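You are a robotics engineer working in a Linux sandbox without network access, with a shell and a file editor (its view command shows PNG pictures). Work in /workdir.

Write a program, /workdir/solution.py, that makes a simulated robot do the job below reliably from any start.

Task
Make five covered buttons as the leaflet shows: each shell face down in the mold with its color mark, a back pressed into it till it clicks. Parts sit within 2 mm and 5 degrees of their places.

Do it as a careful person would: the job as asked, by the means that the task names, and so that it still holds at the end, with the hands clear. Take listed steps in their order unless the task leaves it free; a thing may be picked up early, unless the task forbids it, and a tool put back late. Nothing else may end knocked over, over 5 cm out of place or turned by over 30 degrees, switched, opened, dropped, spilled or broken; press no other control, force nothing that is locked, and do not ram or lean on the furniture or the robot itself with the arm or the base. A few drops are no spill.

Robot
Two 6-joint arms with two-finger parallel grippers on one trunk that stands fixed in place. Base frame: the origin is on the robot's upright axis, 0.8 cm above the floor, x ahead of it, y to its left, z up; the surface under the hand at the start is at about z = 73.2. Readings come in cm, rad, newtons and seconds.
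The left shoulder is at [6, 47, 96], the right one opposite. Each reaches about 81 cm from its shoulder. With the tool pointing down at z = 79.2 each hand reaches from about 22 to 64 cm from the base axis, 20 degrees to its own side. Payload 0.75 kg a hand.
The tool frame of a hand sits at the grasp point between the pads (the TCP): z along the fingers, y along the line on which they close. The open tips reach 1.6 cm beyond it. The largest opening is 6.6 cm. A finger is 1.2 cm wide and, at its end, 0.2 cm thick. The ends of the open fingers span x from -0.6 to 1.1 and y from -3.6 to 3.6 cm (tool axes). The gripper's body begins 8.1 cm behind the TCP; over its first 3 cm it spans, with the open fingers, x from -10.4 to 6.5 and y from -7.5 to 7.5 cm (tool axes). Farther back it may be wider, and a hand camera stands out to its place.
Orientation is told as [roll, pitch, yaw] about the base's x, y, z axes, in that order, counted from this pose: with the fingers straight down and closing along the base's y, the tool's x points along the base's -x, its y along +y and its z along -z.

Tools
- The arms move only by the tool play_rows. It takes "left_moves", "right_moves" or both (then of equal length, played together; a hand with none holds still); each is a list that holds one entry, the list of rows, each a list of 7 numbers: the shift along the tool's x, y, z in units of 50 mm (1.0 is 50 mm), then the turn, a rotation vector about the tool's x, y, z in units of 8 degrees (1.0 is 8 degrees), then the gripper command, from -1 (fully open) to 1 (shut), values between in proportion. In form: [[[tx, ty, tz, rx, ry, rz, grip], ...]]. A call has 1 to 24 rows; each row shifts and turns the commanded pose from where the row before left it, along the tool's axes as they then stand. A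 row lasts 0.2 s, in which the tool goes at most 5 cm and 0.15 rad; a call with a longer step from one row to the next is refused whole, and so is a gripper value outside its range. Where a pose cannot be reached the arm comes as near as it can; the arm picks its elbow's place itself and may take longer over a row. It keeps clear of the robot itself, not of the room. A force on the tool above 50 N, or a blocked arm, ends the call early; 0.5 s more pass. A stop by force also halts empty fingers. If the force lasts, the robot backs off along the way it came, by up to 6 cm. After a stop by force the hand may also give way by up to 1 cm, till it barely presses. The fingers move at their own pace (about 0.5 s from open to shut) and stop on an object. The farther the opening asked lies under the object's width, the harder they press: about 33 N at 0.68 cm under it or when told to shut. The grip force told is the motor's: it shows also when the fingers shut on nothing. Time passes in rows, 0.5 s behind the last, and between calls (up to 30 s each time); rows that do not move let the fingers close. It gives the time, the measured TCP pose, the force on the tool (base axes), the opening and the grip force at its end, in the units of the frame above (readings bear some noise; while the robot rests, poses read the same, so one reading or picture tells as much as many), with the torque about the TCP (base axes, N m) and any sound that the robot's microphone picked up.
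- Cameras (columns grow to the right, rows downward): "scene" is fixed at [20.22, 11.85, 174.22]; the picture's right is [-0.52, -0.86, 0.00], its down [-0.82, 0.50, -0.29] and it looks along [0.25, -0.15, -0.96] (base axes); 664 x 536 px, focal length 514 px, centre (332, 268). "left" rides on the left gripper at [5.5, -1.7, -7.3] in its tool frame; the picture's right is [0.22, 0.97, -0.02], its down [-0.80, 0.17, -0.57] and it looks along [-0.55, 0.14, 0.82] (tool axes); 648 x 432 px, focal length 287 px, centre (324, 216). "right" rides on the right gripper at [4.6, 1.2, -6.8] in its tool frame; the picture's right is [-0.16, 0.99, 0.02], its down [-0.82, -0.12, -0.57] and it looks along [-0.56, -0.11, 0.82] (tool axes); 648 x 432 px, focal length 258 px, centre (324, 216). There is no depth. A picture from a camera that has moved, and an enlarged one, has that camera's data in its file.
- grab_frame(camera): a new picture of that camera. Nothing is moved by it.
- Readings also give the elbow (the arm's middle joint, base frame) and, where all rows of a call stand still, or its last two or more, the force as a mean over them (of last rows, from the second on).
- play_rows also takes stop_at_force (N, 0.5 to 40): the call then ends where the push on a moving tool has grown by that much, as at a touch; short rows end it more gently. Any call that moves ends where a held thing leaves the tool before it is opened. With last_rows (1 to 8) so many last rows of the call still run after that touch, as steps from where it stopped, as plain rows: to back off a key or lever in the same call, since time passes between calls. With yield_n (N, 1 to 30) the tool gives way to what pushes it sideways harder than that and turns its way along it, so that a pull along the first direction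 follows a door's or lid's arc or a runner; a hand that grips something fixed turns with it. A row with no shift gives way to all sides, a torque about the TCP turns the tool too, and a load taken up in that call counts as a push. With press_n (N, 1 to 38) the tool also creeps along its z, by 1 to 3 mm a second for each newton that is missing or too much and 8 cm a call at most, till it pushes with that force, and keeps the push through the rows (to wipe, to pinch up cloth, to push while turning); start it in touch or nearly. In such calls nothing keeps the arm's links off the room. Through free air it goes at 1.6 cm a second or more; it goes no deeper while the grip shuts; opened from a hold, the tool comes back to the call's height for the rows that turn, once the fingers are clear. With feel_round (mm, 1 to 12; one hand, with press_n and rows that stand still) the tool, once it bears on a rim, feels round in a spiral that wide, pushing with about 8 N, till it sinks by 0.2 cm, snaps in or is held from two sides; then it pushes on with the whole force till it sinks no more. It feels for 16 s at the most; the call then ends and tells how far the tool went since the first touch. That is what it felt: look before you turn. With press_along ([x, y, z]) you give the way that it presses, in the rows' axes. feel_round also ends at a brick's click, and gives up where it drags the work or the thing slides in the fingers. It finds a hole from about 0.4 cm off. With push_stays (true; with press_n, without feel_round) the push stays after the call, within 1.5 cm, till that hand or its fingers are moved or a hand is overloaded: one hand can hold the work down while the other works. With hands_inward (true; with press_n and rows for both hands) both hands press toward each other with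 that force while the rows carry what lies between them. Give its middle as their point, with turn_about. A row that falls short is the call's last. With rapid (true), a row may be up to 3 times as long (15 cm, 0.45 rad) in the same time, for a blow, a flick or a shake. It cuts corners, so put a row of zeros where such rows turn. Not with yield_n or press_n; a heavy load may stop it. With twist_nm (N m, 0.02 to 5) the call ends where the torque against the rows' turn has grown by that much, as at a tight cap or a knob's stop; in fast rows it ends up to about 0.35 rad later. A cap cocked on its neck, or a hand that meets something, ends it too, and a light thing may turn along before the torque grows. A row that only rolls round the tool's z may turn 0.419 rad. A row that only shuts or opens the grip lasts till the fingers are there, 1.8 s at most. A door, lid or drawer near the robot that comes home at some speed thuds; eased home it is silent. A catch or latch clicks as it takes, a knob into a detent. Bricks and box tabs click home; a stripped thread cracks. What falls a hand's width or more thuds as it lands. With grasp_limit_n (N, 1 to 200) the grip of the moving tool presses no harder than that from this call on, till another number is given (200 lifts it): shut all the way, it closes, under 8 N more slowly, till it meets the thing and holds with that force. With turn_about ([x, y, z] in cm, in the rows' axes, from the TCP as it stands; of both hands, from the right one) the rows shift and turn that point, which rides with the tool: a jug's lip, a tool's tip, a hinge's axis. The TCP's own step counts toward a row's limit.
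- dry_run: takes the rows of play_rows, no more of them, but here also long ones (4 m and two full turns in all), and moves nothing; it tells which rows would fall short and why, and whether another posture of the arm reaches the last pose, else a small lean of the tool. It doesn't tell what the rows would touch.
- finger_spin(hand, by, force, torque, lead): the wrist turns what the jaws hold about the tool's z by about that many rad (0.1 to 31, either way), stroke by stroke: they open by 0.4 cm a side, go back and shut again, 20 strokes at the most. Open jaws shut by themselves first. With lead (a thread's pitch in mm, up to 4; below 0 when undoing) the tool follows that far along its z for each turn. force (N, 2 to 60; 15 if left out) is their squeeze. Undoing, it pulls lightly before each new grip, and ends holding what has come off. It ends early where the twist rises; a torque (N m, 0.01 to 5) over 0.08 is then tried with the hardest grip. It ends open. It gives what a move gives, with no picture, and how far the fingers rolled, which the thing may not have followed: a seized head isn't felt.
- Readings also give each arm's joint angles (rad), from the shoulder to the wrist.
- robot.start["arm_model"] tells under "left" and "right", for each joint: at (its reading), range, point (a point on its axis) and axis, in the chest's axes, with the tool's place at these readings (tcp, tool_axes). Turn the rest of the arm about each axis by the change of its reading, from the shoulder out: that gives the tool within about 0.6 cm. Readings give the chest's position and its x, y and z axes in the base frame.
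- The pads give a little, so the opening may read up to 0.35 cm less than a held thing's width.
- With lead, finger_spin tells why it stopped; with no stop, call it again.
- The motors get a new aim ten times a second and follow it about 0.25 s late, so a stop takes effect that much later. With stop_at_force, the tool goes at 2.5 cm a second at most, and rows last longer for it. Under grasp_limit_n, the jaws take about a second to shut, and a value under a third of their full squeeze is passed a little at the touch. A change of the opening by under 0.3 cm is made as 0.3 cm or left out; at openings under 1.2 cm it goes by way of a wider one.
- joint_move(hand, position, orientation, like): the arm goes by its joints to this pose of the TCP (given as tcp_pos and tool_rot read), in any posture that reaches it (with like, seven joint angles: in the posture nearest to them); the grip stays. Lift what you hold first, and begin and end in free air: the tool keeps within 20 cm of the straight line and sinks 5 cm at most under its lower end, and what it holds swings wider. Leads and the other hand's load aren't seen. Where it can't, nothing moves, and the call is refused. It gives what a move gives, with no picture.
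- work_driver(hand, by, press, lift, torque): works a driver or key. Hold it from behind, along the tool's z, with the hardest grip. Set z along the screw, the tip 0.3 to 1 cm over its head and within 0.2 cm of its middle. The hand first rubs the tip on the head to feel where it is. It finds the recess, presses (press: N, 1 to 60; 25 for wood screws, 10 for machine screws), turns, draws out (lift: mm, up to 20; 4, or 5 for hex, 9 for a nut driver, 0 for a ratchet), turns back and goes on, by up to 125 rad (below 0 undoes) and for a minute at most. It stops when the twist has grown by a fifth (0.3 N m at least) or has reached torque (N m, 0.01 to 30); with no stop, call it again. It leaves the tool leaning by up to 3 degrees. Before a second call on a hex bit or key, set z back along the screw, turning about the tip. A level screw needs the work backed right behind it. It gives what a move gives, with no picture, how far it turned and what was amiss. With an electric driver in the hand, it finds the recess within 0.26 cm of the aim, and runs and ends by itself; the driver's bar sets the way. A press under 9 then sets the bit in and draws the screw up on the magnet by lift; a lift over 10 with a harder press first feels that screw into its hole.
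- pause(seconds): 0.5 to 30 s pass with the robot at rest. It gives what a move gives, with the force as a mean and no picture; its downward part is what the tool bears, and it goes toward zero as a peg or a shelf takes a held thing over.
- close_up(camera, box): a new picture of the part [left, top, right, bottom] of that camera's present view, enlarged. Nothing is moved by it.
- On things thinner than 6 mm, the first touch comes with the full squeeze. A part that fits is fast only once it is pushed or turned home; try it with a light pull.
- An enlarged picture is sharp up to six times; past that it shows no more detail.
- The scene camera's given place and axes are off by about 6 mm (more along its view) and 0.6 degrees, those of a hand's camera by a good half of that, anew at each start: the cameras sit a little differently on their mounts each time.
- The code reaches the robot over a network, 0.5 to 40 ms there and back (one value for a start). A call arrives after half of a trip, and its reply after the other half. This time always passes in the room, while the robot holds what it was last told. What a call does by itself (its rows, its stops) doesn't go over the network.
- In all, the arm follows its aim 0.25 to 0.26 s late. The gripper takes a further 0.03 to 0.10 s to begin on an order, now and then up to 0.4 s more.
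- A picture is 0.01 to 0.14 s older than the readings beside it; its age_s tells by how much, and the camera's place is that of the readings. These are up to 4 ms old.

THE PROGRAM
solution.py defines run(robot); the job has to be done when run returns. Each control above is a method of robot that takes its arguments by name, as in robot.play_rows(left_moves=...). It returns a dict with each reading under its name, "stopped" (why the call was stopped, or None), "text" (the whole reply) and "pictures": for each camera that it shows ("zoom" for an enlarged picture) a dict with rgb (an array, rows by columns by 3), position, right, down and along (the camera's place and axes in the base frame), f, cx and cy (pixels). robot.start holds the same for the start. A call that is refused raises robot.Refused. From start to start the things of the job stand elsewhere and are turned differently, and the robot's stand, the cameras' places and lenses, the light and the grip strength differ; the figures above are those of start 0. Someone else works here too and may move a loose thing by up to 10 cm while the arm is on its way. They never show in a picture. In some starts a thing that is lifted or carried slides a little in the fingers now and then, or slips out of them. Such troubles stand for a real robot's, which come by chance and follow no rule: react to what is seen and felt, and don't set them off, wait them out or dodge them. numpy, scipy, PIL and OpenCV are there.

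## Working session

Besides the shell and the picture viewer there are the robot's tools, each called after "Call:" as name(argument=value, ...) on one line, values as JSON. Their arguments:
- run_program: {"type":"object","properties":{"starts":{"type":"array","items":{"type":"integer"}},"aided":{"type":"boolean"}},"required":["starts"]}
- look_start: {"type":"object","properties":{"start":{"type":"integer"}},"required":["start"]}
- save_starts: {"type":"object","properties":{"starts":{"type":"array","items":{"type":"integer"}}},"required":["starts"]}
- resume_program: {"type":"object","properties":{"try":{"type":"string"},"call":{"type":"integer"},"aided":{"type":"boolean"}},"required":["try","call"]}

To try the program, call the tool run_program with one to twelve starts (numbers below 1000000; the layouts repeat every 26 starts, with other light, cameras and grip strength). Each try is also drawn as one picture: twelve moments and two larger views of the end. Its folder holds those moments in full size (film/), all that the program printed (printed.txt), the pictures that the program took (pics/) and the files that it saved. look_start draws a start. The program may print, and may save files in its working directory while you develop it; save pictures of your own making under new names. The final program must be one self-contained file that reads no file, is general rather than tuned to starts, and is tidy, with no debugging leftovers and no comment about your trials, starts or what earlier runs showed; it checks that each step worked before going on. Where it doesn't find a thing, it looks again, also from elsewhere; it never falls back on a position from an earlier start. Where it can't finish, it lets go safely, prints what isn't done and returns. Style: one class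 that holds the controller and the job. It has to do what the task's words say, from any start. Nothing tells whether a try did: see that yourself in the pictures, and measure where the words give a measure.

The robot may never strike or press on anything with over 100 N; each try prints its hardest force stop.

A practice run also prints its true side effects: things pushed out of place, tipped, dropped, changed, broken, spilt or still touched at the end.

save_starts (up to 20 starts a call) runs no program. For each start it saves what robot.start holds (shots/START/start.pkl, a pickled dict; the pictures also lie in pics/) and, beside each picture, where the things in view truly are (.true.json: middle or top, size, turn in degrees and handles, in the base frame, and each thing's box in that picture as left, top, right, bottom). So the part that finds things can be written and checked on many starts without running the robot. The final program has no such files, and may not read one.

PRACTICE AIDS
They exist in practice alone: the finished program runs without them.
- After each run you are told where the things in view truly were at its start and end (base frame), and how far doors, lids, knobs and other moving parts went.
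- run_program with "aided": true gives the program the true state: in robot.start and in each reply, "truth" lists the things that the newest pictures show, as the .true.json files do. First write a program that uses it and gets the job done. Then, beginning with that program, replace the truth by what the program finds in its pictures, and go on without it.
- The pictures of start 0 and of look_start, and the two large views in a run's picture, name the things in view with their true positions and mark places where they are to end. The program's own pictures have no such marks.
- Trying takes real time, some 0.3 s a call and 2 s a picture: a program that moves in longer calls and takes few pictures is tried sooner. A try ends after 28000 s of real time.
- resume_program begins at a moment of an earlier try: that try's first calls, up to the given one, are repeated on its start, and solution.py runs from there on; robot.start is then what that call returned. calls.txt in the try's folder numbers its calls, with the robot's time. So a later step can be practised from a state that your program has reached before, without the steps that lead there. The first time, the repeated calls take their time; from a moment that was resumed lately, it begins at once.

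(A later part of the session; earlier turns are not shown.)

View /workdir/runs/071_start289/film.png

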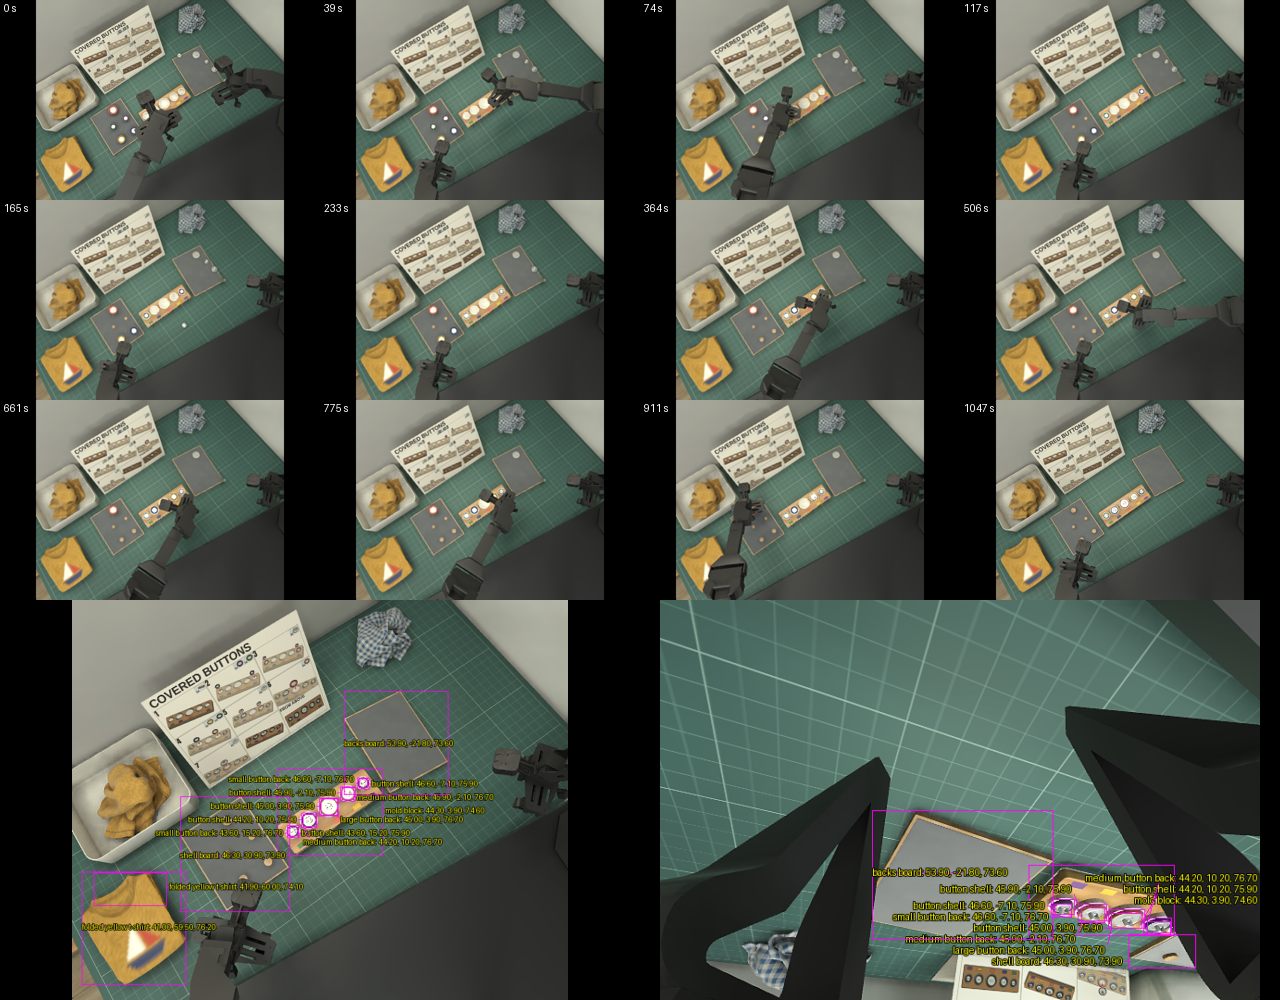

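```bash
cd /workdir && cat src/00_head.py src/01_const.py src/60_job.py src/90_run.py
```

```text
"""Makes five covered buttons: shells into their molds, backs pressed into the shells.

Lengths are in cm and poses are 4 x 4 matrices. The world frame is the ruled cutting mat: z = 0 on
the mat, x and y along its lines. Every hand picture is registered to these lines, which keeps both
arms calibrated. The "hand" frame has the tool's axes and lies between the very tips of the fingers.
"""
from collections import Counter
from itertools import combinations, product
from types import SimpleNamespace as Record

import cv2
import numpy as np
from scipy import ndimage
from scipy.spatial.transform import Rotation

# The mat: the size of its cells, and its rough height, which the cameras refine
CELL, MAT_HEIGHT = 2.54, 74.0

# The robot
JOINTS = [0, 1, 3, 4, 5, 6]                 # the third of the seven readings is a fixed joint
FINE_JOINTS = [1, 3, 4]                     # shoulder and wrist make the last millimetres
LAG_RISING = np.array([.003, .007, .006, .003, .006, .005])         # command minus angle, by friction
LAG_FALLING = np.array([-.003, -.023, -.005, -.003, -.008, -.005])
STIFFNESS = np.array([270, 270, 270, 70, 70, 70]) * 100.0           # N cm / rad
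OPEN, TIP_BEYOND_TCP = 6.6, 1.6
GRIPPER_BODY = np.array([(x, side * y, -9.7) for x, y in ((6.5, 3), (2, 7.5), (-2, 7.5), (-10.4, 3.5))
                         for side in (-1, 1)])
# Points of the fingers, the gripper's body and the wrist, and how far ahead of the base the trunk keeps them
HAND_POINTS = np.array([(0, 4.1, -5), (0, -4.1, -5), (0, 2.4, -10.8), (0, -2.4, -10.8), (-5.9, 0, -26.6)])
TRUNK_FRONT = np.array([20.4, 20.4, 22.2, 22.2, 17.0])
# What an arm's readings may miss: joint offsets, a shift of the stand, a shift and a turn of the camera
ARM_DOUBT = np.diag([.04, .02, .02, .07, .05, .05] + [3, 3, 1.2] + [.3] * 3 + [.008] * 3) ** 2
BELIEVABLE = 6                              # standard deviations
DOWN = np.diag([-1.0, 1, -1, 1])
UP = np.array([0, 0, 1.0])

# The things at scale 1. Each has its origin in the middle of its rim's top; a back's x runs along its shank.
SHELL_RADIUS = {"small": 1.45, "medium": 1.9, "large": 2.4}
MOLDS = [("small", 11.2), ("medium", 6.2), ("large", 0.0), ("medium", -6.2), ("small", -11.2)]
MOLD_TOP, MOLD_DEPTH, MOLD_WALL, SHELL_HEIGHT, SHELL_DEPTH, DISC_HEIGHT = 2.9, 0.7, 0.456, 1.1, 0.35, 0.3
DOME_FOOT = 0.62                            # the height of an overturned shell's shoulder
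SHANK = np.array([1.3, 0.5, 1.0])
MARK = np.array([-4.15, 0, -0.7])           # a colour mark, from its mold
BLOCK_MIDDLE, BLOCK_HALF = np.array([-0.9, 0, -0.7]), np.array([4.5, 14.05])

# Working
CLEAR_HEIGHT = 6.6                          # the fingertips cross the table this high
PACE = 3.5                                  # cm a row
PATIENCE = 600                              # seconds for one part
TOUCH, HARDEST_PRESS = 10, 35               # N
IN_LINE = np.radians(5)                     # by how much a shank may be turned
NEARER = 4.0                                # how far a distant block is drawn toward the robot, at most
PARK = (26, 35)                             # ahead of and beside the robot
CALIBRATION_STATIONS = [(32, 20, 24, 0, -10), (40, 25, 15, 30, 10), (38, 30, 20, -70, -20), (28, 12, 14, -45, 0),
                        (26, 20, 10, 0, 0)]
TRAY = (-3, 26)                             # ahead of and beside the block: where parts are looked for first
VIEWPOINTS = [(11, 27, 0), (2, 31, -80), (-4, 22, 0), (-4, 4, -30), (8, 5, -70), (3, 35, 70), (-15, 15, -20),
              (19, 30, 0)]                  # and where else, with the camera's yaw
DETOUR = 4                                  # planning costs: a stop on the mat,
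STRETCHED = 6                               # a press near the end of the reach,
END_GRIP, ASKEW = 25, 40                    # a shank held by its ends, or set out of line,
BALKED = 10                                 # a posture in which a step has failed,
CRAMPED = 200                               # and, as a last resort, the gripper's body close by something
SURE = 0.5                                  # the share of its edges by which a part is known

    # ------------------------------------------------------------------ handling

    def station(self, arm, x, y, z, yaw=0, pitch=0):
        """A hand pose on the arm's own side of the table."""
        place = self.base @ pose((x, arm.side * y, MAT_HEIGHT + z))
        return place @ spin(arm.side * np.radians(yaw)) @ leaning(np.radians(pitch))

    def park(self, arm):
        if not arm.parked:
            self.cross(arm, self.station(arm, *PARK, CLEAR_HEIGHT + 1 if arm.load else 14, -45))
            arm.parked = True

    def cross(self, arm, hand, near=1.5):
        """Takes the hand to a pose; unless that is near, up clear of the things, across and down."""
        now = self.hand(arm)
        if apart(now, hand) > near or norm(gap(now, hand)[3:]) > 0.3:
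            for height in (CLEAR_HEIGHT, CLEAR_HEIGHT + 3):
                begin, end = (raised(T, max(0, height - T[2, 3])) for T in (now, hand))
                if self.level_way(arm, begin, end) is not None:
                    break
            if begin[2, 3] > now[2, 3] + 0.4:
                self.move(arm, begin, rest=0)
            if end[2, 3] > hand[2, 3]:
                self.move(arm, end, rest=0)
        self.move(arm, hand)

    def travel(self, arm, hand):
        """Gets the other arm out of the way and takes the hand to a pose."""
        self.park(self.other(arm))
        arm.parked = False
        self.cross(arm, hand)

    def calibrate_hand(self, arm):
        """Learns an arm's errors from a few looks at the mat, which have to agree, and where its fingertips are."""
        for needed in (4, 4, 3):
            views = []
            for where in CALIBRATION_STATIONS:
                self.travel(arm, self.station(arm, *where))
                views.append(self.look(arm))
                if sum(view.registered for view in views) >= needed:
                    close = self.zoom(arm, views[-1], self.hand(arm)[:3, 3], 4)
                    if self.calibrate_fingers(arm, views + [close]) > SURE:
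                        return
            arm.error, arm.doubt = np.zeros(15), ARM_DOUBT
        raise Mishap(f"the {arm.name} camera does not show the mat and its fingers")

    def unlist(self, part):
        self.loose = [other for other in self.loose if other is not part]

    def lose(self, part):
        """Marks a part as one to be looked for."""
        self.unlist(part)
        self.disturbed, self.last_seen = True, part.pose

    def watch(self, arm, hand, part):
        """Renews the pose of a part, from above a hand pose or else face on."""
        arm.opening, found = OPEN, None
        if not part.overturned:
            self.travel(arm, self.lookout(arm, hand, part))
            found = self.sight(arm, part, 1.5)
        for lean in np.outer((1, 0.5), np.cross(UP, part.pose[:3, 2])):
            if found is None and self.face(arm, pose(part.pose[:3, 3], lean) @ spin(self.random.uniform(-1, 1)), 18):
                found = self.sight(arm, part, 3)
        if found is None:
            self.lose(part)
            raise Mishap(f"a {part.name} is not where it was")
        part.pose = found if tilt_of(found) > 0.06 else pose(found[:3, 3]) @ spin(yaw_of(found))

    def take(self, part, mold):
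        """Picks up a part that is meant for a mold. Gives the plan by which it is held."""
        plan = self.route(part, mold)
        for count in range(6):
            arm, expected = plan.arm, part.pose
            self.watch(arm, part.pose @ plan.before, part)
            change, hand = gap(expected, part.pose), part.pose @ plan.before
            if norm(change[:3]) > 1 or norm(change[3:]) > 0.25 or self.strain(arm, hand, 0.02) == np.inf:
                plan = self.route(part, mold)
                continue
            self.hover(arm, hand, plan.width)
            if self.stays(arm, part.body, part.pose) or count > 1:
                break
        else:
            raise Mishap(f"a {part.name} does not show clearly")
        if self.reach_down(arm, hand):
            offset = apply(inverse(hand), self.hand(arm)[:3, 3]) * (1, 0, 1)
            if self.shut_on(arm, plan.width):
                arm.load = Record(part=part, planned=plan.after, held=plan.after @ pose(offset), width=plan.width,
                                  worst=np.inf if plan.rest else plan.cost + ASKEW / 2)
                return plan
        arm.balked.append(arm.aim)
        self.let_go(arm, max(plan.width, self.width(arm) - 0.5))
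        raise Mishap(f"the fingers missed a {part.name}")

    def hover(self, arm, hand, width):
        """Takes the fingers to just above a hand pose, opened for something of this width."""
        arm.opening = min(width + 1.2, OPEN)
        self.cross(arm, drawn_back(hand, 1.3), 3.5)

    def reach_down(self, arm, hand):
        return self.settle(arm, drawn_back(hand, 1.0), 0.12, 0.25) and self.settle(arm, hand, 0.1, 0.08)

    def check_load(self, arm):
        """Notes where the held part now is, and makes sure that it is still there."""
        part = arm.load.part
        part.pose = self.hand(arm) @ inverse(arm.load.held)
        if self.width(arm) < 0.2:
            arm.load, arm.opening = None, OPEN
            self.lose(part)
            for mold in self.molds:     # it may have struck a finished button
                mold.checked = False
            raise Mishap(f"a {part.name} slipped out of the fingers")

    def measure_load(self, arm, wide):
        """Renews how the part sits in the fingers, between which it may have slid or swung. False if unclear."""
        self.check_load(arm)
        load, part, fits = arm.load, arm.load.part, []
        view = self.zoom(arm, wide, part.pose[:3, 3], part.radius + 0.85)
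        whole = Record(**{**vars(part), "body": part.shape, "detail": part.shape})
        turns = part.turns if part.kind == "shell" else [0]
        swings = [pose(turn=0.2 * k * load.held[:3, 1]) for k in sorted(range(-4, 5), key=abs)]
        for within, leans, odds in ((0.2, swings[:1], 0.1), (0.9, swings[:1], 0.01), (0.9, swings, 0)):
            found, share = self.recognise(view, whole, part.pose, within, within / 3, leans, turns)
            fits.append((found, share + odds))
        found, share = best_of(fits)
        if share > SURE:
            load.held = inverse(self.turned_alike(part, found)) @ self.hand(arm)
        return share > SURE

    def let_go(self, arm, width):
        """Takes the arm's weight off the fingers, opens them and draws them up."""
        aim = arm.aim.copy()
        aim[1] += min(0, arm.sag + 0.6 * LAG_FALLING[1] - self.lead(arm))
        self.glide(arm, aim, 1.5, rest=0)
        self.grip(arm, width + 1.2)
        arm.load, hand = None, self.hand(arm)
        self.move(arm, drawn_back(hand, 1.6 + 3 * abs(hand[2, 1])), rest=0)
        arm.opening = OPEN

    def set_down(self, arm, goal):
        """Puts the held part on the mat."""
        part = arm.load.part
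        self.travel(arm, raised(self.release_pose(arm, goal), 2.5))
        self.measure_load(arm, self.look(arm))
        hand = self.release_pose(arm, goal)
        self.travel(arm, raised(hand, 0.6))
        self.settle(arm, raised(hand, 0.08), 0.5, 0.08, 4)
        self.check_load(arm)
        self.let_go(arm, arm.load.width)
        self.watch(arm, hand, part)
        if tilt_of(part.pose) > 0.15:
            self.bad_spots.append(part.pose)

    def drop_off(self, arm):
        """Lets go of the held part just above the mat, as nearly right side up as the hand can turn it."""
        load, part = arm.load, arm.load.part
        self.check_load(arm)
        if part.overturned:
            self.travel(arm, self.station(arm, 28, 15, CLEAR_HEIGHT, -45))
        else:
            self.measure_load(arm, self.look(arm))
        hull = apply(inverse(load.held), np.vstack([ring(part.radius, z)[:, 0] for z in (0, -part.foot)]))
        leans = [leaning(pitch) for pitch in np.radians(np.arange(-60, 66, 3))]
        leans = [raised(lean, max(0.1 - apply(lean, hull)[:, 2].min(), 0.7)) for lean in leans]
        hands = [spot @ turn @ lean for spot, turn, lean in product(self.spots(part), SPINS, leans)]
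        hands = np.reshape(hands, (-1, 4, 4))
        upright = (hands @ inverse(load.held))[:, 2, 2] * (-1 if part.overturned else 1)
        cost = self.costs(arm, hands, load.width, part) - 100 * upright
        if not np.isfinite(cost).any():
            raise Mishap(f"there is no room to put a {part.name} down")
        hand = hands[cost.argmin()]
        self.travel(arm, raised(hand, 1.2))
        self.look(arm)
        self.settle(arm, hand, 0.5, 0.1, 4)
        self.check_load(arm)
        self.let_go(arm, load.width)
        self.lose(part)

    def bring_over(self, arm, mold):
        """Carries the held part to just over its seat. Gives the hand pose at which it is seated."""
        part = arm.load.part
        for count in range(5):
            expected = self.release_pose(arm, self.seat_goal(mold, part.kind))
            part.pose = self.seat(mold, part.kind)
            self.travel(arm, self.lookout(arm, expected, part))
            self.check_load(arm)
            view = self.track_block(arm, mold)
            if view is None:
                self.refind_block()
                continue
            if not self.measure_load(arm, view) and self.mishaps < 3:
                raise Mishap(f"a {part.name} does not show clearly in the fingers")
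            hand = self.release_pose(arm, self.seat_goal(mold, part.kind))
            if apart(hand, expected) < 1.2 and norm(gap(hand, expected)[3:]) < 0.3:
                self.move(arm, raised(hand, 1.2))
                if self.stays(arm, self.block_shape(mold.along), self.mold_pose(mold)) or count > 2:
                    return hand
        raise Mishap("the mold does not show clearly")

    def seat_shell(self, arm, mold):
        """Lowers the held shell into the mold, as far as the fingers can follow. Gives the hand's pose."""
        hand = self.bring_over(arm, mold)
        self.settle(arm, raised(hand, 0.9), 0.08, 0.15)
        tips = np.abs(self.hand(arm)[2, :2]) @ (0.55, arm.load.width / 2)
        release = max(0.15, MOLD_TOP * self.scale + 0.2 + tips - hand[2, 3])
        self.settle(arm, raised(hand, release), 0.08, 0.07, 6)
        self.check_load(arm)
        return hand

    def press_back(self, arm, mold):
        """Presses the held back into the mold's shell until it clicks. Gives the hand's pose."""
        self.clicked = False
        for _ in range(3):
            hand = self.bring_over(arm, mold)
            self.settle(arm, raised(hand, 0.6), 0.05, 0.15)
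            self.settle(arm, raised(hand, 0.22), 0.1, 0.07, 3)
            self.check_load(arm)
            eased = arm.aim
            push = -self.true_forward(arm, self.joints(arm))[1][2] / STIFFNESS
            self.play(arm, [eased + 3 * push, eased + 5 * push])
            miss = gap(hand, self.hand(arm))
            if self.clicked or miss[2] < (0.45 if norm(miss[:2]) < 0.12 else 0.22):
                aims = eased + np.outer(range(8, 65), push)
                for aim in reversed(aims[self.room(arm, aims) > 0][::-4]):      # by 4 N, up to the joints' limits
                    heard = self.clicked
                    stopped = not self.play(arm, [aim])
                    if stopped or heard or self.pressure(arm) > HARDEST_PRESS or apart(hand, self.hand(arm)) > 0.45:
                        break
            self.glide(arm, eased, 1.0)
            if self.clicked:
                return hand
        arm.balked.append(arm.aim)
        raise Mishap("the back does not click")

    def askew(self, T):
        """The angle by which the shank of a back at pose T is out of line with the row of molds."""
        return yaw_of(inverse(self.block) @ T) % np.pi - np.pi / 2

    def straighten(self, arm, hand, load):
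        """Shuts the fingers once more on a pressed back, which turns its shank to suit them,
        and rolls them into line with the row of molds."""
        part = load.part
        roll = np.clip(-self.askew(hand @ inverse(load.held)) / hand[2, 2], -0.2, 0.2)
        hand = pose(apply(part.pose, load.planned[:3, 3]), turn_of(hand))
        self.hover(arm, hand, load.width)
        if self.stays(arm, part.body, part.pose) and self.reach_down(arm, hand) and self.shut_on(arm, load.width):
            self.play(arm, [arm.aim + self.postures(arm, hand @ spin(roll))[0] - self.postures(arm, hand)[0]])
        self.let_go(arm, load.width)
        self.watch(arm, hand, part)

    def install(self, arm, mold):
        """Puts the held part in its seat and lets go."""
        load, part = arm.load, arm.load.part
        if part.kind == "shell":
            hand = self.seat_shell(arm, mold)
        else:
            hand, mold.back = self.press_back(arm, mold), part
            self.unlist(part)
        mold.placing = (arm, load, inverse(self.block) @ hand)
        part.pose = hand @ inverse(load.held)
        self.let_go(arm, load.width)
        self.inspect(mold)

    def inspect(self, mold):
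        """Checks that the part last placed in a mold sits there, and brings a turned shank into line."""
        arm, load, on_block = mold.placing
        part, hand = load.part, self.block @ on_block
        meant = part.pose = hand @ inverse(load.held)
        self.watch(arm, hand, part)
        for _ in range(2):
            if mold.back and abs(self.askew(part.pose)) > 0.7 * IN_LINE and abs(gap(meant, part.pose)[5]) < 0.5:
                self.straighten(arm, hand, load)
        if not self.is_seated(part, mold):
            self.track_block(arm)
        if not self.is_seated(part, mold):
            raise Mishap(f"a {part.name} does not sit right")
        setattr(mold, part.kind, part)
        mold.checked = part.kind == "back" and abs(self.askew(part.pose)) < IN_LINE
        self.unlist(part)

    def review(self, mold):
        """Goes back to a finished button and inspects it anew."""
        arm, _, on_block = mold.placing
        arm.opening = OPEN
        self.travel(arm, self.lookout(arm, self.block @ on_block, mold.back))
        if not self.track_block(arm, mold):
            self.refind_block()
        self.inspect(mold)

    def is_seated(self, part, mold):
        miss = gap(self.seat(mold, part.kind), part.pose)
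        return norm(miss[:2]) < 0.25 and abs(miss[2]) < 0.25 and tilt_of(part.pose) < 0.07

    # ------------------------------------------------------------------ the job

    def fetchable(self, mold, kind):
        """The loose part for a mold. Those of its kind whose place is not known are looked for first."""
        def suitable():
            return [part for part in self.loose if self.suits(part, mold, kind)]

        if self.last_seen is not None or not suitable():
            tray = self.home @ pose((TRAY[0], TRAY[1] * (1 if kind == "shell" else -1), 0))
            for count, arm in enumerate(self.survey(self.arms, tray if self.last_seen is None else self.last_seen)):
                self.scan(arm, kind)
                if not self.missing(kind) or suitable() and count >= (2 if self.last_seen is None else 7):
                    break
            self.last_seen = None
        if not suitable():
            self.disturbed = True
            raise Mishap(f"a {mold.size} {kind} is not to be found")
        return min(suitable(), key=lambda part: apart(part.pose, self.block))

    def slide_block(self, mold, target):
        """Takes the block by an empty mold, slides it to a target, and sees where it has got to."""
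        handle = self.make_part("shell", mold.size)
        handle.radius, handle.pose = handle.radius + MOLD_WALL * self.scale, self.mold_pose(mold)
        plan = self.plan(handle, handle.pose, self.goal([handle.pose]))
        if plan.cost == np.inf:
            raise Mishap("the mold block is out of reach")
        arm = plan.arm
        arm.opening = OPEN
        self.travel(arm, self.lookout(arm, handle.pose @ plan.before, handle))
        if not self.track_block(arm, mold):
            raise Mishap("the mold does not show clearly")
        hand, shift = self.mold_pose(mold) @ plan.before, gap(self.block, target)[:3] * (1, 1, 0)
        self.hover(arm, hand, plan.width)
        ready = self.stays(arm, self.block_shape(), self.block) and self.reach_down(arm, hand)
        try:
            if ready and self.shut_on(arm, plan.width):
                for step in np.linspace(0, shift, int(norm(shift)) + 2)[1:]:
                    self.move(arm, pose(step) @ hand, rest=0)
        finally:
            self.let_go(arm, self.width(arm))
            self.refind_block()

    def bring_block_within_reach(self):
        """Draws the block a little nearer if a back would have to be pressed at full stretch, once the way is free."""
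        middle, target = self.molds[len(self.molds) // 2], self.home @ pose((-NEARER, 0, 0))
        if not middle.shell and apart(self.block, target) > NEARER / 2 and any(map(self.too_far, self.molds)):
            self.fetchable(middle, "back")
            footprint = target @ pose(BLOCK_MIDDLE * self.scale), BLOCK_HALF * self.scale, 0
            if all(beside(part.pose[:3, 3], *footprint) > part.radius + 1 for part in self.loose):
                self.slide_block(middle, target)

    def complete(self, mold, kind):
        """Brings the shell or the back into a mold, by as many moves as it takes."""
        part, self.mishaps, began = None, 0, self.reading["t"]
        while not getattr(mold, kind):
            if self.mishaps > 15 or self.reading["t"] > began + PATIENCE:
                raise Mishap(f"a {mold.size} {kind} does not get to its seat")
            try:
                for arm in self.arms:
                    if arm.load:
                        self.drop_off(arm)
                if not any(other is part for other in self.loose):
                    part = self.fetchable(mold, kind)
                plan = self.take(part, mold)
                if part.overturned:
                    self.drop_off(plan.arm)
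                elif plan.rest:
                    self.set_down(plan.arm, plan.rest)
                else:
                    self.install(plan.arm, mold)
            except (Mishap, self.robot.Refused) as mishap:
                self.mishaps += 1
                print("Trying again:", mishap)

    def work(self):
        """Gets its bearings, then makes the buttons."""
        self.base = self.find_mat()
        self.arms = [self.make_arm("left"), self.make_arm("right")]
        for arm in self.arms:
            self.look(arm)
        for arm in self.arms[::-1]:
            self.calibrate_hand(arm)
        self.find_block()
        self.centre_base()
        steps = list(product(SHELL_RADIUS, ("shell", "back")))      # the leaflet's order, from small to large
        for size, kind in 2 * steps:                                # a second round for what is left
            self.attempt(self.bring_block_within_reach)
            for mold in self.molds:
                if mold.size == size and (kind == "shell" or mold.shell):
                    self.attempt(self.complete, mold, kind)

    def attempt(self, step, *arguments):
        try:
            step(*arguments)
        except (Mishap, self.robot.Refused) as mishap:
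            print("Giving up:", mishap)

    def finish(self):
        """Empties the hands, looks at the buttons in doubt, takes the hands clear and tells what is not done."""
        for arm in self.arms:
            if arm.load:
                self.attempt(self.drop_off, arm)
        for mold in self.molds:
            if mold.back and not mold.checked and not any(arm.load for arm in self.arms):
                self.attempt(self.review, mold)
        for arm in self.arms:
            self.attempt(self.park, arm)
        for mold in self.molds:
            if not mold.back:
                print(f"Not done: a {mold.size} button lacks its {'back' if mold.shell else 'shell and its back'}.")
            elif not mold.checked:
                print(f"Not done: a {mold.size} button has clicked, but was not seen to sit straight in its mold.")
        if all(mold.checked for mold in self.molds):
            print("All five buttons are made.")


def run(robot):
    maker = ButtonMaker(robot)
    try:
        maker.attempt(maker.work)
    finally:
        maker.finish()
```

```bash
cd /workdir && ls runs/071_start289/pics | wc -l && ls runs/071_start289/pics | tail -5 && cat dev/rng.py && sed -n 150,260p runs/071_start289/calls.txt | cut -c1-150
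```

```text
458
929_zoom.png
931_right.json
931_right.png
932_zoom.json
932_zoom.png
import glob,os,sys
from PIL import Image, ImageDraw
d,a,b=sys.argv[1],int(sys.argv[2]),int(sys.argv[3]); w=int(sys.argv[4]) if len(sys.argv)>4 else 240; h=w*2//3; c=1440//w
fs=sorted(glob.glob(d+'/pics/*.png'),key=lambda f:int(os.path.basename(f).split('_')[0]))
fs=[f for f in fs if a<=int(os.path.basename(f).split('_')[0])<=b]
W=Image.new('RGB',(c*w,(len(fs)+c-1)//c*h))
for i,f in enumerate(fs):
    im=Image.open(f).convert('RGB').resize((w,h),Image.LANCZOS); ImageDraw.Draw(im).text((3,3),os.path.basename(f),fill='yellow'); W.paste(im,(i%c*w,i//c*h))
W.save('/tmp/m.png')
150 171.7 s play_rows
151 173.1 s play_rows
152 174.2 s play_rows
153 176.2 s play_rows
154 176.2 s grab_frame
155 176.3 s close_up
156 176.4 s close_up
157 177.8 s play_rows
158 177.8 s grab_frame
159 178.7 s play_rows
160 179.4 s play_rows
161 180.1 s play_rows
162 181.3 s play_rows
163 182.4 s play_rows
164 183.2 s play_rows
165 184.3 s play_rows
166 185.2 s play_rows
167 186.2 s play_rows
168 187.3 s play_rows
169 188.1 s play_rows
170 189.2 s play_rows
171 190.1 s play_rows
172 191.0 s play_rows
173 191.0 s grab_frame
174 191.1 s close_up
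175 193.9 s play_rows
176 197.9 s play_rows
177 198.8 s play_rows
178 198.9 s grab_frame
179 199.0 s close_up
180 200.2 s play_rows
181 200.2 s grab_frame
182 201.1 s play_rows
183 202.4 s play_rows
184 203.5 s play_rows
185 204.3 s play_rows
186 205.6 s play_rows
187 206.9 s play_rows
188 207.7 s play_rows
189 209.0 s play_rows
190 210.0 s play_rows
191 215.3 s play_rows
192 216.1 s play_rows
193 216.1 s grab_frame
194 216.3 s close_up
195 216.4 s close_up
196 217.5 s play_rows
197 217.5 s grab_frame
198 218.4 s play_rows
199 219.1 s play_rows
200 219.9 s play_rows
201 220.6 s play_rows
202 221.8 s play_rows
203 222.7 s play_rows
204 223.6 s play_rows
205 225.0 s play_rows
206 225.7 s play_rows
207 227.3 s play_rows
208 228.0 s play_rows
209 229.5 s play_rows
210 229.5 s grab_frame
211 229.6 s close_up
212 233.3 s play_rows
213 235.0 s play_rows
214 236.0 s play_rows
215 236.0 s grab_frame
216 236.1 s close_up
217 237.1 s play_rows
218 237.2 s grab_frame
219 238.0 s play_rows
220 238.9 s play_rows
221 239.7 s play_rows
222 241.0 s play_rows
223 241.9 s play_rows
224 243.5 s play_rows
225 244.4 s play_rows
226 244.5 s grab_frame
227 244.6 s close_up
228 244.8 s close_up
229 246.0 s play_rows
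230 246.0 s grab_frame
231 246.9 s play_rows
232 247.6 s play_rows
233 248.4 s play_rows
234 249.5 s play_rows
235 250.2 s play_rows
236 251.8 s play_rows
237 252.5 s play_rows
238 254.1 s play_rows
239 254.8 s play_rows
240 255.8 s play_rows
241 255.8 s grab_frame
242 255.9 s close_up
243 256.9 s play_rows
244 260.5 s play_rows
245 261.5 s play_rows
246 261.5 s grab_frame
247 261.6 s close_up
248 262.6 s play_rows
249 262.6 s grab_frame
250 263.5 s play_rows
251 264.2 s play_rows
252 265.1 s play_rows
253 265.9 s play_rows
254 267.2 s play_rows
255 268.2 s play_rows
256 271.5 s play_rows
257 272.5 s play_rows
258 272.5 s grab_frame
259 272.6 s close_up
260 272.7 s close_up
```

```bash
cd /workdir && cat src/45_search.py src/50_plan.py
```

```text
    # ------------------------------------------------------------------ finding the things

    def make_part(self, kind, size, overturned=False):
        """The model of a shell or a back. That of an overturned one has its z axis out of the plain face."""
        r = SHELL_RADIUS[size] - 0.3 * (kind == "back")
        if overturned:
            rings = body = detail = dome_rings(r) if kind == "shell" else underside_rings(r)
            turns, foot, top = [0], DOME_FOOT if kind == "shell" else DISC_HEIGHT, 0
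        elif kind == "shell":
            body, detail = shell_rings(r), pleats_shape(r)
            rings = np.vstack([body, ring(0.62 * r, -SHELL_DEPTH)])
            turns, foot, top = np.arange(3) * 2 * np.pi / 39, SHELL_HEIGHT, 0
        else:
            rings, body, detail = back_rings(r), back_rings(r), shank_shape()
            turns, foot, top = np.arange(10) * np.pi / 10, DISC_HEIGHT, SHANK[2]
        rings, body, detail = (placed(shape, scale=self.scale) for shape in (rings, body, detail))
        return Record(kind=kind, size=size, name=f"{size} {kind}", pose=None, colour=None, turns=turns,
                      overturned=overturned, by_rim=overturned or kind == "shell",
                      rings=rings, body=body, detail=detail, shape=np.vstack([body, detail]),
                      radius=r * self.scale, foot=foot * self.scale, top=top * self.scale)

    def mold_pose(self, mold):
        return self.block @ pose((0, mold.along * self.scale, 0))

    def seat(self, mold, kind):
        """Where a shell or a back ends up."""
        height = SHELL_HEIGHT - MOLD_DEPTH - (kind == "back") * (SHELL_DEPTH - DISC_HEIGHT)
        return raised(self.mold_pose(mold), height * self.scale)

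    def mold_shape(self, mold):
        """The edges of a mold with what it now holds."""
        radius, content = SHELL_RADIUS[mold.size], mold.back or mold.shell
        inside = placed(mold_inside(radius), scale=self.scale)
        if content:
            inside = placed(content.body, inverse(self.mold_pose(mold)) @ self.seat(mold, content.kind))
        return np.vstack([placed(mold_outside(radius), scale=self.scale), inside])

    def block_shape(self, origin=0):
        return np.vstack([placed(self.mold_shape(mold), pose((0, (mold.along - origin) * self.scale, 0)))
                          for mold in self.molds])

    def fit_block(self, views, T, doubt):
        T = pose((*T[:2, 3], MOLD_TOP * self.scale)) @ spin(yaw_of(T))
        reach = doubt * views[-1].f / (views[-1].pose[2, 3] + 3)
        return self.fit(views, self.block_shape(), T, [doubt, doubt, doubt, 1e-4, 1e-4, doubt / 10], reach)

    def spot_block(self, view, scales):
        """The row of rings in a picture that is most like the molds: its pose and scale, or None."""
        top, rings = self.top_view(view), []
        for (size, radius), scale in product(SHELL_RADIUS.items(), scales):
            below = pose((*view.pose[:2, 3], MOLD_TOP * scale))
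            matches = self.matches(top, ring((radius + MOLD_WALL) * scale, 0), below, 0.1)
            rings += [(size, T[:3, 3], score) for T, score in matches[:6] if score > 0.4]
        rows, own = [(None, 1.3)], [[(at, score) for size, at, score in rings if size == m.size] for m in self.molds]
        for (a, mine), (b, others) in combinations(zip(self.molds, own), 2):
            for (first, _), (second, _) in product(mine, others):
                left = (first - second) / (a.along - b.along)
                if min(scales) - 0.04 < norm(left) < max(scales) + 0.04 and left @ self.base[:3, 1] > 0:
                    middle = first - a.along * left
                    score = sum(max([score - norm(at - middle - mold.along * left) ** 2 for at, score in seen] + [0])
                                for mold, seen in zip(self.molds, own))
                    rows.append(((pose(middle) @ spin(np.arctan2(-left[0], left[1])), norm(left)), score))
        return best_of(rows)[0]

    def track_block(self, arm, mold=None):
        """Renews the block's pose from the hand's camera, finest about a mold. Gives the picture, or None."""
        view = self.mask_load(arm, self.look(arm))
        T, share = self.fit_block([view], self.block, 0.25)
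        if share < SURE:
            row = self.spot_block(view, [self.scale])
            T, share = best_of([(T, share), self.fit_block([view], row[0] if row else T, 0.4)])
        if mold and share > 0.5 * SURE:
            close = self.mask_load(arm, self.zoom(arm, view, apply(T, (0, mold.along * self.scale, 0)), 4.5))
            T, share = self.fit_block([view, close], T, 0.08)[0], max(share, self.fit_block([close], T, 0.08)[1])
        if share < 0.7 * SURE:
            return None
        self.block = T
        return view

    def survey(self, arms, near):
        """Takes the cameras from one viewpoint over the table to the next, the nearest to a pose first."""
        nearest = min(arms, key=lambda arm: apart(self.base @ pose(arm.points[1]), near))
        places = [(nearest, pose(near[:3, 3]) @ spin(yaw_of(self.home)))]
        places += [(arm, self.home @ pose((x, arm.side * y, 0)) @ spin(arm.side * np.radians(yaw)))
                   for arm in arms for x, y, yaw in VIEWPOINTS]
        for arm, place in sorted(places, key=lambda entry: apart(entry[1], near)):
            arm.opening = OPEN
            if self.face(arm, place @ pose((-4, 0, 1.5 - place[2, 3])), 26):
                yield arm

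    def face(self, arm, place, distance):
        """Takes the hand's camera to where it shows a place clear of the fingers. False if it cannot."""
        sight = DOWN @ pose(-apply(arm.eye @ pose(turn=(arm.half_view - 0.2, 0, 0)), distance * UP))
        hands = np.array([place @ spin(yaw) @ pose(turn=(0, -pitch, 0)) @ sight
                          for yaw, pitch in product(np.linspace(-1.4, 1.4, 15), np.linspace(-0.2, 0.7, 10))])
        cost = self.strain(arm, hands) + 8 * hands[:, 2, 2] - 4 * hands[:, :3, 1] @ place[:3, 1]
        if cost.min() < np.inf:
            self.travel(arm, hands[cost.argmin()])
        return cost.min() < np.inf

    def find_block(self):
        """Looks for the block and measures it with both cameras, which also makes the arms count the
        mat's cells alike."""
        self.home = self.base @ pose((50, 0, MAT_HEIGHT + MOLD_TOP))
        for arm in self.survey(self.arms, self.home @ pose((0, 3, 0))):
            row = self.spot_block(self.look(arm), [0.93, 1.0, 1.07])
            if row is None:
                continue
            self.block, self.scale = row
            other = self.other(arm)
            theirs, own = self.measure_block(other), self.measure_block(arm)
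            if theirs is None or own is None:
                continue
            if apart(own, self.block) < 1 and abs(theirs[2, 3] / own[2, 3] - 1) < 0.01:
                other.error[6:8] += CELL * np.round(gap(theirs, own)[:2] / CELL)
                self.block, self.home, self.scale = own, own, (theirs[2, 3] + own[2, 3]) / 2 / MOLD_TOP
                return
        raise Mishap("the mold block is not to be found")

    def measure_block(self, arm):
        """Looks at the arm's half of the block, for the things' scale and the marks. Gives its pose, or None."""
        middle = (-1.5, arm.side * MOLDS[0][1] / 2, 0)
        self.face(arm, self.block @ pose(middle), 23)
        view = self.look(arm)
        T = (self.spot_block(view, [self.scale]) or [self.block])[0]
        close, eye = self.zoom(arm, view, apply(T, middle), 7), view.pose[:3, 3]
        for views, doubt in (([view], 0.5), ([view], 0.3), ([view, close], 0.2), ([view, close], 0.1)):
            T, share = best_of(self.fit_block(views, T, doubt) for _ in range(3))
            growth = eye[2] / (eye[2] - T[2, 3] + MOLD_TOP * self.scale)
            T, self.scale = pose((growth - 1) * (T[:3, 3] - eye)) @ T, self.scale * growth
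        for mold in self.molds:
            if mold.along * arm.side >= 0:
                mold.mark = self.colour(view, apply(T, ring(0.3, 0)[:, 0] + (MARK + (0, mold.along, 0)) * self.scale))
        return T if share > 0.8 * SURE else None

    def refind_block(self):
        """Looks for the block with a free hand after it has been moved."""
        for arm in self.survey([arm for arm in self.arms if not arm.load], self.block):
            if self.track_block(arm):
                return
        raise Mishap("the mold block is not to be found")

    @staticmethod
    def shades(view, points):
        """The logarithms of the red, green and blue at these points."""
        pixels = project(view, points)[None].astype(np.float32)
        return np.log(cv2.remap(view.rgb, pixels, None, cv2.INTER_LINEAR, borderMode=cv2.BORDER_REPLICATE)[0] + 10.0)

    def colour(self, view, points):
        """The colour at these points, as a vector whose direction is the hue and whose length is the saturation."""
        shade = np.median(self.shades(view, points), axis=0)
        return shade - shade.mean()

    def suits(self, part, mold, kind):
        """Whether a part belongs in a mold by its size and, for a shell, by the colour of the mark."""
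        if part.kind != kind or part.size != mold.size:
            return False
        alike = [other for other in self.molds if other.size == mold.size]
        return kind == "back" or mold is max(alike, key=lambda other: unit(other.mark) @ part.colour)

    def missing(self, kind):
        """The sizes of the shells or backs that are still needed and whose place is not known."""
        needed = Counter(mold.size for mold in self.molds if not getattr(mold, kind))
        return list(needed - Counter(part.size for part in self.loose if part.kind == kind))

    def blobs(self, view):
        """A top view that is bright where something small stands out from plain ground."""
        top = self.top_view(view, 350, 0.2)
        odd = np.abs(np.log((top.rgb + 15.0) / (cv2.medianBlur(top.rgb, 45) + 15.0))).max(axis=2)
        solid = np.minimum(cv2.blur(odd, (2, 2)) / 0.2, 1) * top.seen
        for operation, width in ((cv2.MORPH_CLOSE, 5), (cv2.MORPH_OPEN, 7)):
            solid = cv2.morphologyEx(solid, operation, cv2.getStructuringElement(cv2.MORPH_ELLIPSE, (width, width)))
        around = cv2.GaussianBlur(solid, (0, 0), 20) / (cv2.GaussianBlur(top.seen, (0, 0), 20) + 0.01)
        return cv2.resize(cv2.GaussianBlur(solid, (0, 0), 3) - around + 0.1, None, fx=2, fy=2)

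    def guesses(self, view, kind):
        """Where a picture may show missing shells or backs, the likeliest first."""
        top, blobs, found = self.top_view(view), self.blobs(view), []
        below = pose((*view.pose[:2, 3], 2.3 if kind == "shell" else 1.0))
        ways = [(False, lean) for lean in LEANS if lean[1, 2] < 1e-6 and not 0 < tilt_of(lean) < 0.4]
        for size, (overturned, lean) in product(self.missing(kind), ways + [(True, LEANS[0])] * self.disturbed):
            part = self.make_part(kind, size, overturned)
            for T, score in self.matches(top, part.rings, below @ lean, 0.1):
                cell = tuple(project(top, T[:3, 3])[::-1].astype(int))
                on_block = self.disturbed and self.over_block(along_sight(view, T, MOLD_TOP))
                weight = 0.55 * top.seen[cell] if on_block else blobs[cell]
                if overturned:
                    weight = (weight + 0.4 * (kind == "shell")) * top.seen[cell] * self.has_plain_face(view, part, T)
                score = (score - 0.1) * weight
                where_lost = self.last_seen is not None and apart(T, self.last_seen) < 6
                if score > 0.18 - 0.06 * where_lost:
                    found.append((pose(T[:3, 3]), score + 0.12 * where_lost))
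        return [T for T, _ in sorted(found, key=lambda guess: -guess[1])]

    def scan(self, arm, kind):
        """Adds the missing shells or backs that the hand's camera shows to the loose parts."""
        view, tried = self.look(arm), []
        for T in self.guesses(view, kind):
            if len(tried) > 7 or not self.missing(kind):
                break
            known = [(part.pose, part.radius) for part in self.loose] + [(place, 1.8) for place in tried]
            known += [(self.mold_pose(mold), 2) for mold in self.molds if getattr(mold, kind) or not self.disturbed]
            if all(apart(along_sight(view, T, place[2, 3]), place) > radius for place, radius in known):
                tried.append(T)
                self.identify(self.zoom(arm, view, T[:3, 3], 3.2), kind, T)

    def over_block(self, T):
        return np.all(np.abs(apply(inverse(self.block), T[:3, 3]) / self.scale - BLOCK_MIDDLE)[:2] < BLOCK_HALF)

    def identify(self, view, kind, T):
        """Adds the missing part that shows about pose T, if there is one, to the loose parts."""
        ways = [(False, LEANS[:1], SURE + 0.12), (False, LEANS, SURE)]
        if self.disturbed and kind == "shell":
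            ways.append((True, LEANS[:1], SURE))
        if self.over_block(along_sight(view, T, MOLD_TOP)):
            T = along_sight(view, T, 3.3 if kind == "shell" else 2.8)
        elif self.disturbed and kind == "back":     # on the block, an empty mold would pass for an overturned back
            ways.append((True, LEANS, SURE))
        for overturned, leans, needed in ways:
            fits = []
            for size in self.missing(kind):
                part = self.make_part(kind, size, overturned)
                part.pose, share = self.recognise(view, part, T, 1.5, 1.0, leans, part.turns)
                fits.append((part, share))
            part, share = best_of(fits)
            if share > needed:
                part.colour = self.colour(view, apply(part.pose, ring(part.radius - 0.2, -0.05)[:, 0]))
                false = self.is_drawing(view, part) or overturned and not self.has_plain_face(view, part, part.pose)
                if not false and all(apart(other.pose, part.pose) > 1.5 for other in self.loose):
                    self.loose.append(part)
                return

    def has_plain_face(self, view, part, T):
        """Whether a supposed overturned part at pose T shows plain cloth of a wanted colour, or bare metal
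        about a shank's height over the mat or a board."""
        face = apply(T, np.vstack([ring(share * part.radius, 0)[:, 0] for share in (0.2, 0.4, 0.7)]))
        mottle, colour = self.shades(view, face).std(axis=0).max(), self.colour(view, face)
        if part.kind == "back":
            return mottle < 0.1 and norm(colour) < 0.15 and 0.6 < T[2, 3] < 2.6
        wanted = [mold.mark for mold in self.molds if mold.size == part.size and not mold.shell]
        return mottle < 0.25 and any(unit(m) @ colour > max(0.85 * norm(colour), 0.45 * norm(m)) for m in wanted)

    def is_drawing(self, view, part):
        """Whether a supposed part is a picture on the leaflet: behind the block, amid thin dark lines."""
        light = cv2.GaussianBlur(view.rgb.mean(axis=2), (0, 0), 1) + 15
        ink = cv2.morphologyEx(light, cv2.MORPH_CLOSE, np.ones((7, 7))) > 1.3 * light
        radii = norm(np.dstack(np.indices(ink.shape)[::-1]) - project(view, part.pose[:3, 3]))
        radii *= norm(part.pose[:3, 3] - view.pose[:3, 3]) / (view.f * part.radius)
        return (inverse(self.home) @ part.pose)[0, 3] > 12 and ink[(radii > 1.2) & (radii < 3)].mean() > 0.007

    def sight(self, arm, part, within):
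        """The true pose of a part that is expected at its pose, or None."""
        T = part.pose
        view = self.zoom(arm, self.look(arm), T[:3, 3], part.radius + 0.4 + within / 2)
        found, share = self.recognise(view, part, T, within, within / 3, LEANS[:1], part.turns)
        if share < SURE + 0.15:
            leaning = self.recognise(view, part, pose(T[:3, 3]), within, within / 3, LEANS, part.turns)
            found, share = leaning if leaning[1] > share + 0.05 else (found, share)
        expected = norm(gap(found, T)[:3]) < 0.3 and found[:3, 2] @ T[:3, 2] > 0.997
        return self.turned_alike(part, found) if share > SURE - 0.12 * expected else None

    def stays(self, arm, shape, T):
        """False if a new picture tells that a shape is no longer at pose T."""
        found, share = self.fit([self.mask_load(arm, self.look(arm))], shape, T, [0.1] * 3 + [0.005] * 3, 2)
        return not 0 < share < 0.6 * SURE and apart(found, T) < 0.2

    @staticmethod
    def turned_alike(part, found):
        """Of the poses in which a part looks as found, the one that is turned most like its last pose."""
        turn = yaw_of(inverse(found) @ part.pose)
        return found @ spin(turn if part.by_rim else np.pi * round(turn / np.pi))

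    # ------------------------------------------------------------------ planning

    def grasps(self, part, pressing):
        """Ways to hold a part: the hand's pose in the part's frame before and after the fingers have shut
        on it, the width held, and a cost. A back turns to suit fingers that come askew. The narrow ends
        of its shank will do for carrying it, but not for pressing."""
        found = []
        for pitch, shallow in product(np.radians(np.arange(-90, 91, 5)), (0, 1)):
            lean, dip = leaning(pitch), 0.5 * abs(np.sin(pitch))
            if part.overturned:     # the farther the hand can then swing the other way, the better
                cost = 60 * max(1.3 - abs(pitch - 0.1), 0) + 60 * shallow
            elif -0.65 < pitch < 0.9:
                cost = ((pitch - 0.1) / 0.5) ** 2 + 3 * shallow + 20 * max(pitch - 0.62, 0) * part.by_rim
            else:
                continue
            if part.by_rim:
                held = pose((0.55 * np.sin(pitch), 0, dip - 0.5 * self.scale + 0.2 * shallow)) @ lean
                found += [(turn @ held, turn @ held, 2 * part.radius, cost) for turn in SPINS]
                continue
            by_ends = [] if pressing else [(1, 0, 0), (3, 0, 0)]
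            by_sides = product((0, 2), (-0.5, -0.25, 0, 0.25, 0.5), (-0.25, 0, 0.25))
            for quarter, skew, roll in [*by_ends, *by_sides]:
                tips = spin(quarter * np.pi / 2) @ pose((0.3 * np.sin(pitch), 0, 0.25 + 0.8 * dip + 0.25 * shallow))
                found.append((tips @ spin(skew) @ pose(turn=(roll, 0, 0)) @ lean, tips @ lean,
                              SHANK[1 - quarter % 2] * self.scale,
                              cost + 1 + 12 * abs(skew) + 30 * abs(roll) + END_GRIP * (quarter % 2)))
        return [np.array(column) for column in zip(*found)]

    def strain(self, arm, hands, margin=0.04):
        """How awkward each hand pose is for the arm; infinite where it is out of reach."""
        q, room = self.postures(arm, hands)
        above = self.postures(arm, raised(hands, 5))[1]
        front = (inverse(self.base) @ hands)[..., 0, :]
        trunk = (front[..., :3] @ HAND_POINTS.T - TRUNK_FRONT).min(axis=-1) + front[..., 3]
        cost = (np.maximum(0.3 - room, 0) / 0.15) ** 2 + (np.maximum(4 - trunk, 0) / 1.3) ** 2
        cost += (q[..., 3] / 1.5) ** 2 + (q[..., 5] / 3) ** 2
        cost += sum(BALKED * np.exp(-(norm(q - posture) / 0.4) ** 2) for posture in arm.balked)
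        return np.where((room > margin) & (above > margin - 0.04) & (trunk > 30 * margin - 1.7), cost, np.inf)

    def obstacles(self, but=None):
        """Upright boxes with round corners, as pose of the top's middle, half sides and corner radius."""
        found = [(self.block @ pose(BLOCK_MIDDLE * self.scale), BLOCK_HALF * self.scale, 0)]
        parts = [(part, part.pose) for part in self.loose if part is not but]
        for mold in self.molds:
            found.append((self.mold_pose(mold), 0, (SHELL_RADIUS[mold.size] + MOLD_WALL) * self.scale))
            parts += [(part, self.seat(mold, part.kind)) for part in (mold.shell, mold.back) if part]
        for part, T in parts:
            found += [(raised(pose(T[:3, 3]), part.radius * np.sin(tilt_of(T))), 0, part.radius),
                      (pose(apply(T, UP * part.top)), 0, 0.7)]
        return found

    def crowding(self, arm, hands, widths, but):
        """A cost for each hand pose that comes near the things or the table; infinite where it touches them."""
        fingers = [finger_corners(side, 0, length)[1, 1] for side in (-1, 1) for length in (0, 1, 2, 3.5)]
        points = np.vstack(fingers + [GRIPPER_BODY, arm.eye[:3, 3] + (1.5, 0, 0.5)])
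        spread = np.outer(np.sign(points[:, 1]) * (points[:, 2] > -5), (0, 0.5, 0))
        margin = np.where(points[:, 2] > -5, 0, 1.3)
        points = points + spread * (widths + 0.8)[:, None, None]
        points = points @ hands[:, :3, :3].transpose(0, 2, 1) + hands[:, None, :3, 3]
        clear = points[..., 2]
        for T, half, radius in self.obstacles(but):
            clear = np.minimum(clear, np.maximum(beside(points, T, half, radius) - 0.1, points[..., 2] - T[2, 3]))
        least, clear = (clear - margin / 5).min(axis=1), (clear - margin).min(axis=1)
        return np.where(least > 0, (np.maximum(0.4 - clear, 0) / 0.25) ** 2 + CRAMPED * (clear < 0), np.inf)

    def costs(self, arm, hands, widths, but=None, margin=0.04):
        """Strain and crowding together, for any array of hand poses."""
        cost = self.strain(arm, hands, margin)
        fair = np.isfinite(cost)
        cost[fair] += self.crowding(arm, hands[fair], np.broadcast_to(widths, cost.shape)[fair], but)
        return cost

    def plan(self, part, T, goal):
        """The best arm and grasp to take a part from pose T to one of a goal's poses."""
        best = Record(cost=np.inf, rest=None)
        before, after, widths, cost = self.grasps(part, goal.pressing)
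        holds = np.unique(after, axis=0, return_inverse=True)[1].ravel()
        for arm in self.arms:
            take = cost + self.costs(arm, T @ before, widths, part)
            ranked = np.argsort(take)
            few = ranked[np.sort(np.unique(holds[ranked], return_index=True)[1])[:400]]   # the best way to each hold
            releases = raised(goal.poses, 0.2)[:, None] @ after[few]
            total = take[few] + goal.costs[:, None] + self.costs(arm, releases, widths[few], part, goal.margin)
            choice = few[total.min(axis=0).argmin()]
            if total.min() < best.cost:
                best = Record(cost=total.min(), arm=arm, before=before[choice], after=after[choice],
                              width=widths[choice], rest=None)
        return best

    @staticmethod
    def goal(poses, costs=0, margin=0.04, pressing=False):
        """Poses in which a part may be put down, their costs, and the room that the joints are to have there."""
        return Record(poses=np.array(poses), costs=np.resize(costs, len(poses)), margin=margin, pressing=pressing)

    def seat_goal(self, mold, kind):
        """A part's poses in its seat. A shank is to run along the block, as on the leaflet, if at all possible."""
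        askew = np.abs(SPINS[:, 0, 0]) * (kind == "back")
        costs = ASKEW * (askew > 0.01) * (self.mishaps < 5) + 5 * askew
        reserve = 0.04 if kind == "shell" else 0.08 if self.mishaps else 0.055      # the joints need room to press
        return self.goal(self.seat(mold, kind) @ SPINS, costs, reserve, kind == "back")

    def too_far(self, mold):
        """Whether neither arm could press a back into this mold, in line, with room to spare."""
        back = self.make_part("back", mold.size)
        _, holds, widths, cost = self.grasps(back, True)
        hands = raised(self.seat(mold, "back"), 0.2) @ spin(np.pi / 2) @ holds
        return min((cost + self.costs(arm, hands, widths, back, 0.09)).min() for arm in self.arms) > STRETCHED

    def rest_goal(self, part, mold, spot):
        """A part's poses at a spot on the mat, with the cost of going on from there to its seat."""
        poses, onward = raised(spot, part.foot) @ SPINS[::2], self.seat_goal(mold, part.kind)
        costs = [self.plan(part, T, onward).cost for T in poses[:1 if part.kind == "shell" else len(poses) // 2]]
        return self.goal(poses, np.minimum(costs, 3 * ASKEW))

    def spots(self, part):
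        """Free spots on the mat between the boards, those first that both arms reach best."""
        found, obstacles, grid = [], self.obstacles(part), product(range(31, 58, 2), range(-12, 13, 3))
        for x, y in sorted(grid, key=lambda at: np.hypot(at[0], 50 + abs(at[1]))):
            spot = pose(apply(self.base, (x, y, MAT_HEIGHT)))
            ahead, aside, _ = apply(inverse(self.home), spot[:3, 3])
            clear = all(beside(spot[:3, 3], *obstacle) > part.radius + 3 for obstacle in obstacles)
            if clear and (ahead < -13 or abs(aside) < 10) and all(apart(spot, T) > 5 for T in found + self.bad_spots):
                found.append(spot)
        return found[:4]

    def route(self, part, mold):
        """A plan for a part's next move: to its seat, or to a spot from which the other hand or grasp gets there."""
        goal = self.goal([part.pose]) if part.overturned else self.seat_goal(mold, part.kind)
        best = self.plan(part, part.pose, goal)
        for spot in self.spots(part):
            if not part.overturned and best.cost > (ASKEW if best.rest else 2 * DETOUR):
                rest = self.rest_goal(part, mold, spot)
                plan = self.plan(part, part.pose, rest)
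                plan.cost, plan.rest = plan.cost + DETOUR, rest
                best = min(best, plan, key=lambda way: way.cost)
        if best.cost == np.inf:
            self.lose(part)
            raise Mishap(f"a {part.name} seems to lie out of reach")
        return best

    def release_pose(self, arm, goal):
        """The best hand pose that brings the held part to a goal."""
        load = arm.load
        twist = spin(yaw_of(load.held @ inverse(load.planned)))
        upright = pose(load.held[:3, 3], turn_of(twist @ load.planned))
        grasps = np.array([spin(turn) @ held for held in (load.held, upright) for turn in (0, -0.035, 0.035)])
        hands = goal.poses[:, None] @ grasps
        cost = self.costs(arm, raised(hands, 0.45), load.width, load.part, goal.margin - 0.03) + goal.costs[:, None]
        cost += [2 * norm(gap(grasp, load.held)[3:] / 0.035) ** 2 for grasp in grasps]
        if not cost.min() < load.worst:
            raise Mishap(f"a {load.part.name} cannot be put down as it is held")
        return hands.reshape(-1, 4, 4)[cost.argmin()]

    def lookout(self, arm, hand, part):
        """A pose above this hand pose from which the camera has the whole part in view."""
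        back = unit((hand @ arm.eye)[:3, 1] * (-1, -1, 0))
        above = raised(hand, 3.2 + 3 * abs(hand[2, 1]))
        for _ in range(14):
            _, down, along = apply(inverse(above @ arm.eye), part.pose[:3, 3] + (part.radius + 0.8) * back)
            if np.arctan2(-down, along) < arm.half_view or self.strain(arm, pose(back / 2) @ above, 0) == np.inf:
                break
            above = pose(back / 2) @ above
        while self.crowding(arm, raised(above, -1.2)[None], np.array([OPEN]), part)[0] > CRAMPED:
            above = raised(above, 0.5)
        return above
```

```bash
cd /workdir && python3 dev/rng.py runs/071_start289 300 385 240
```

```text
(no output)
```

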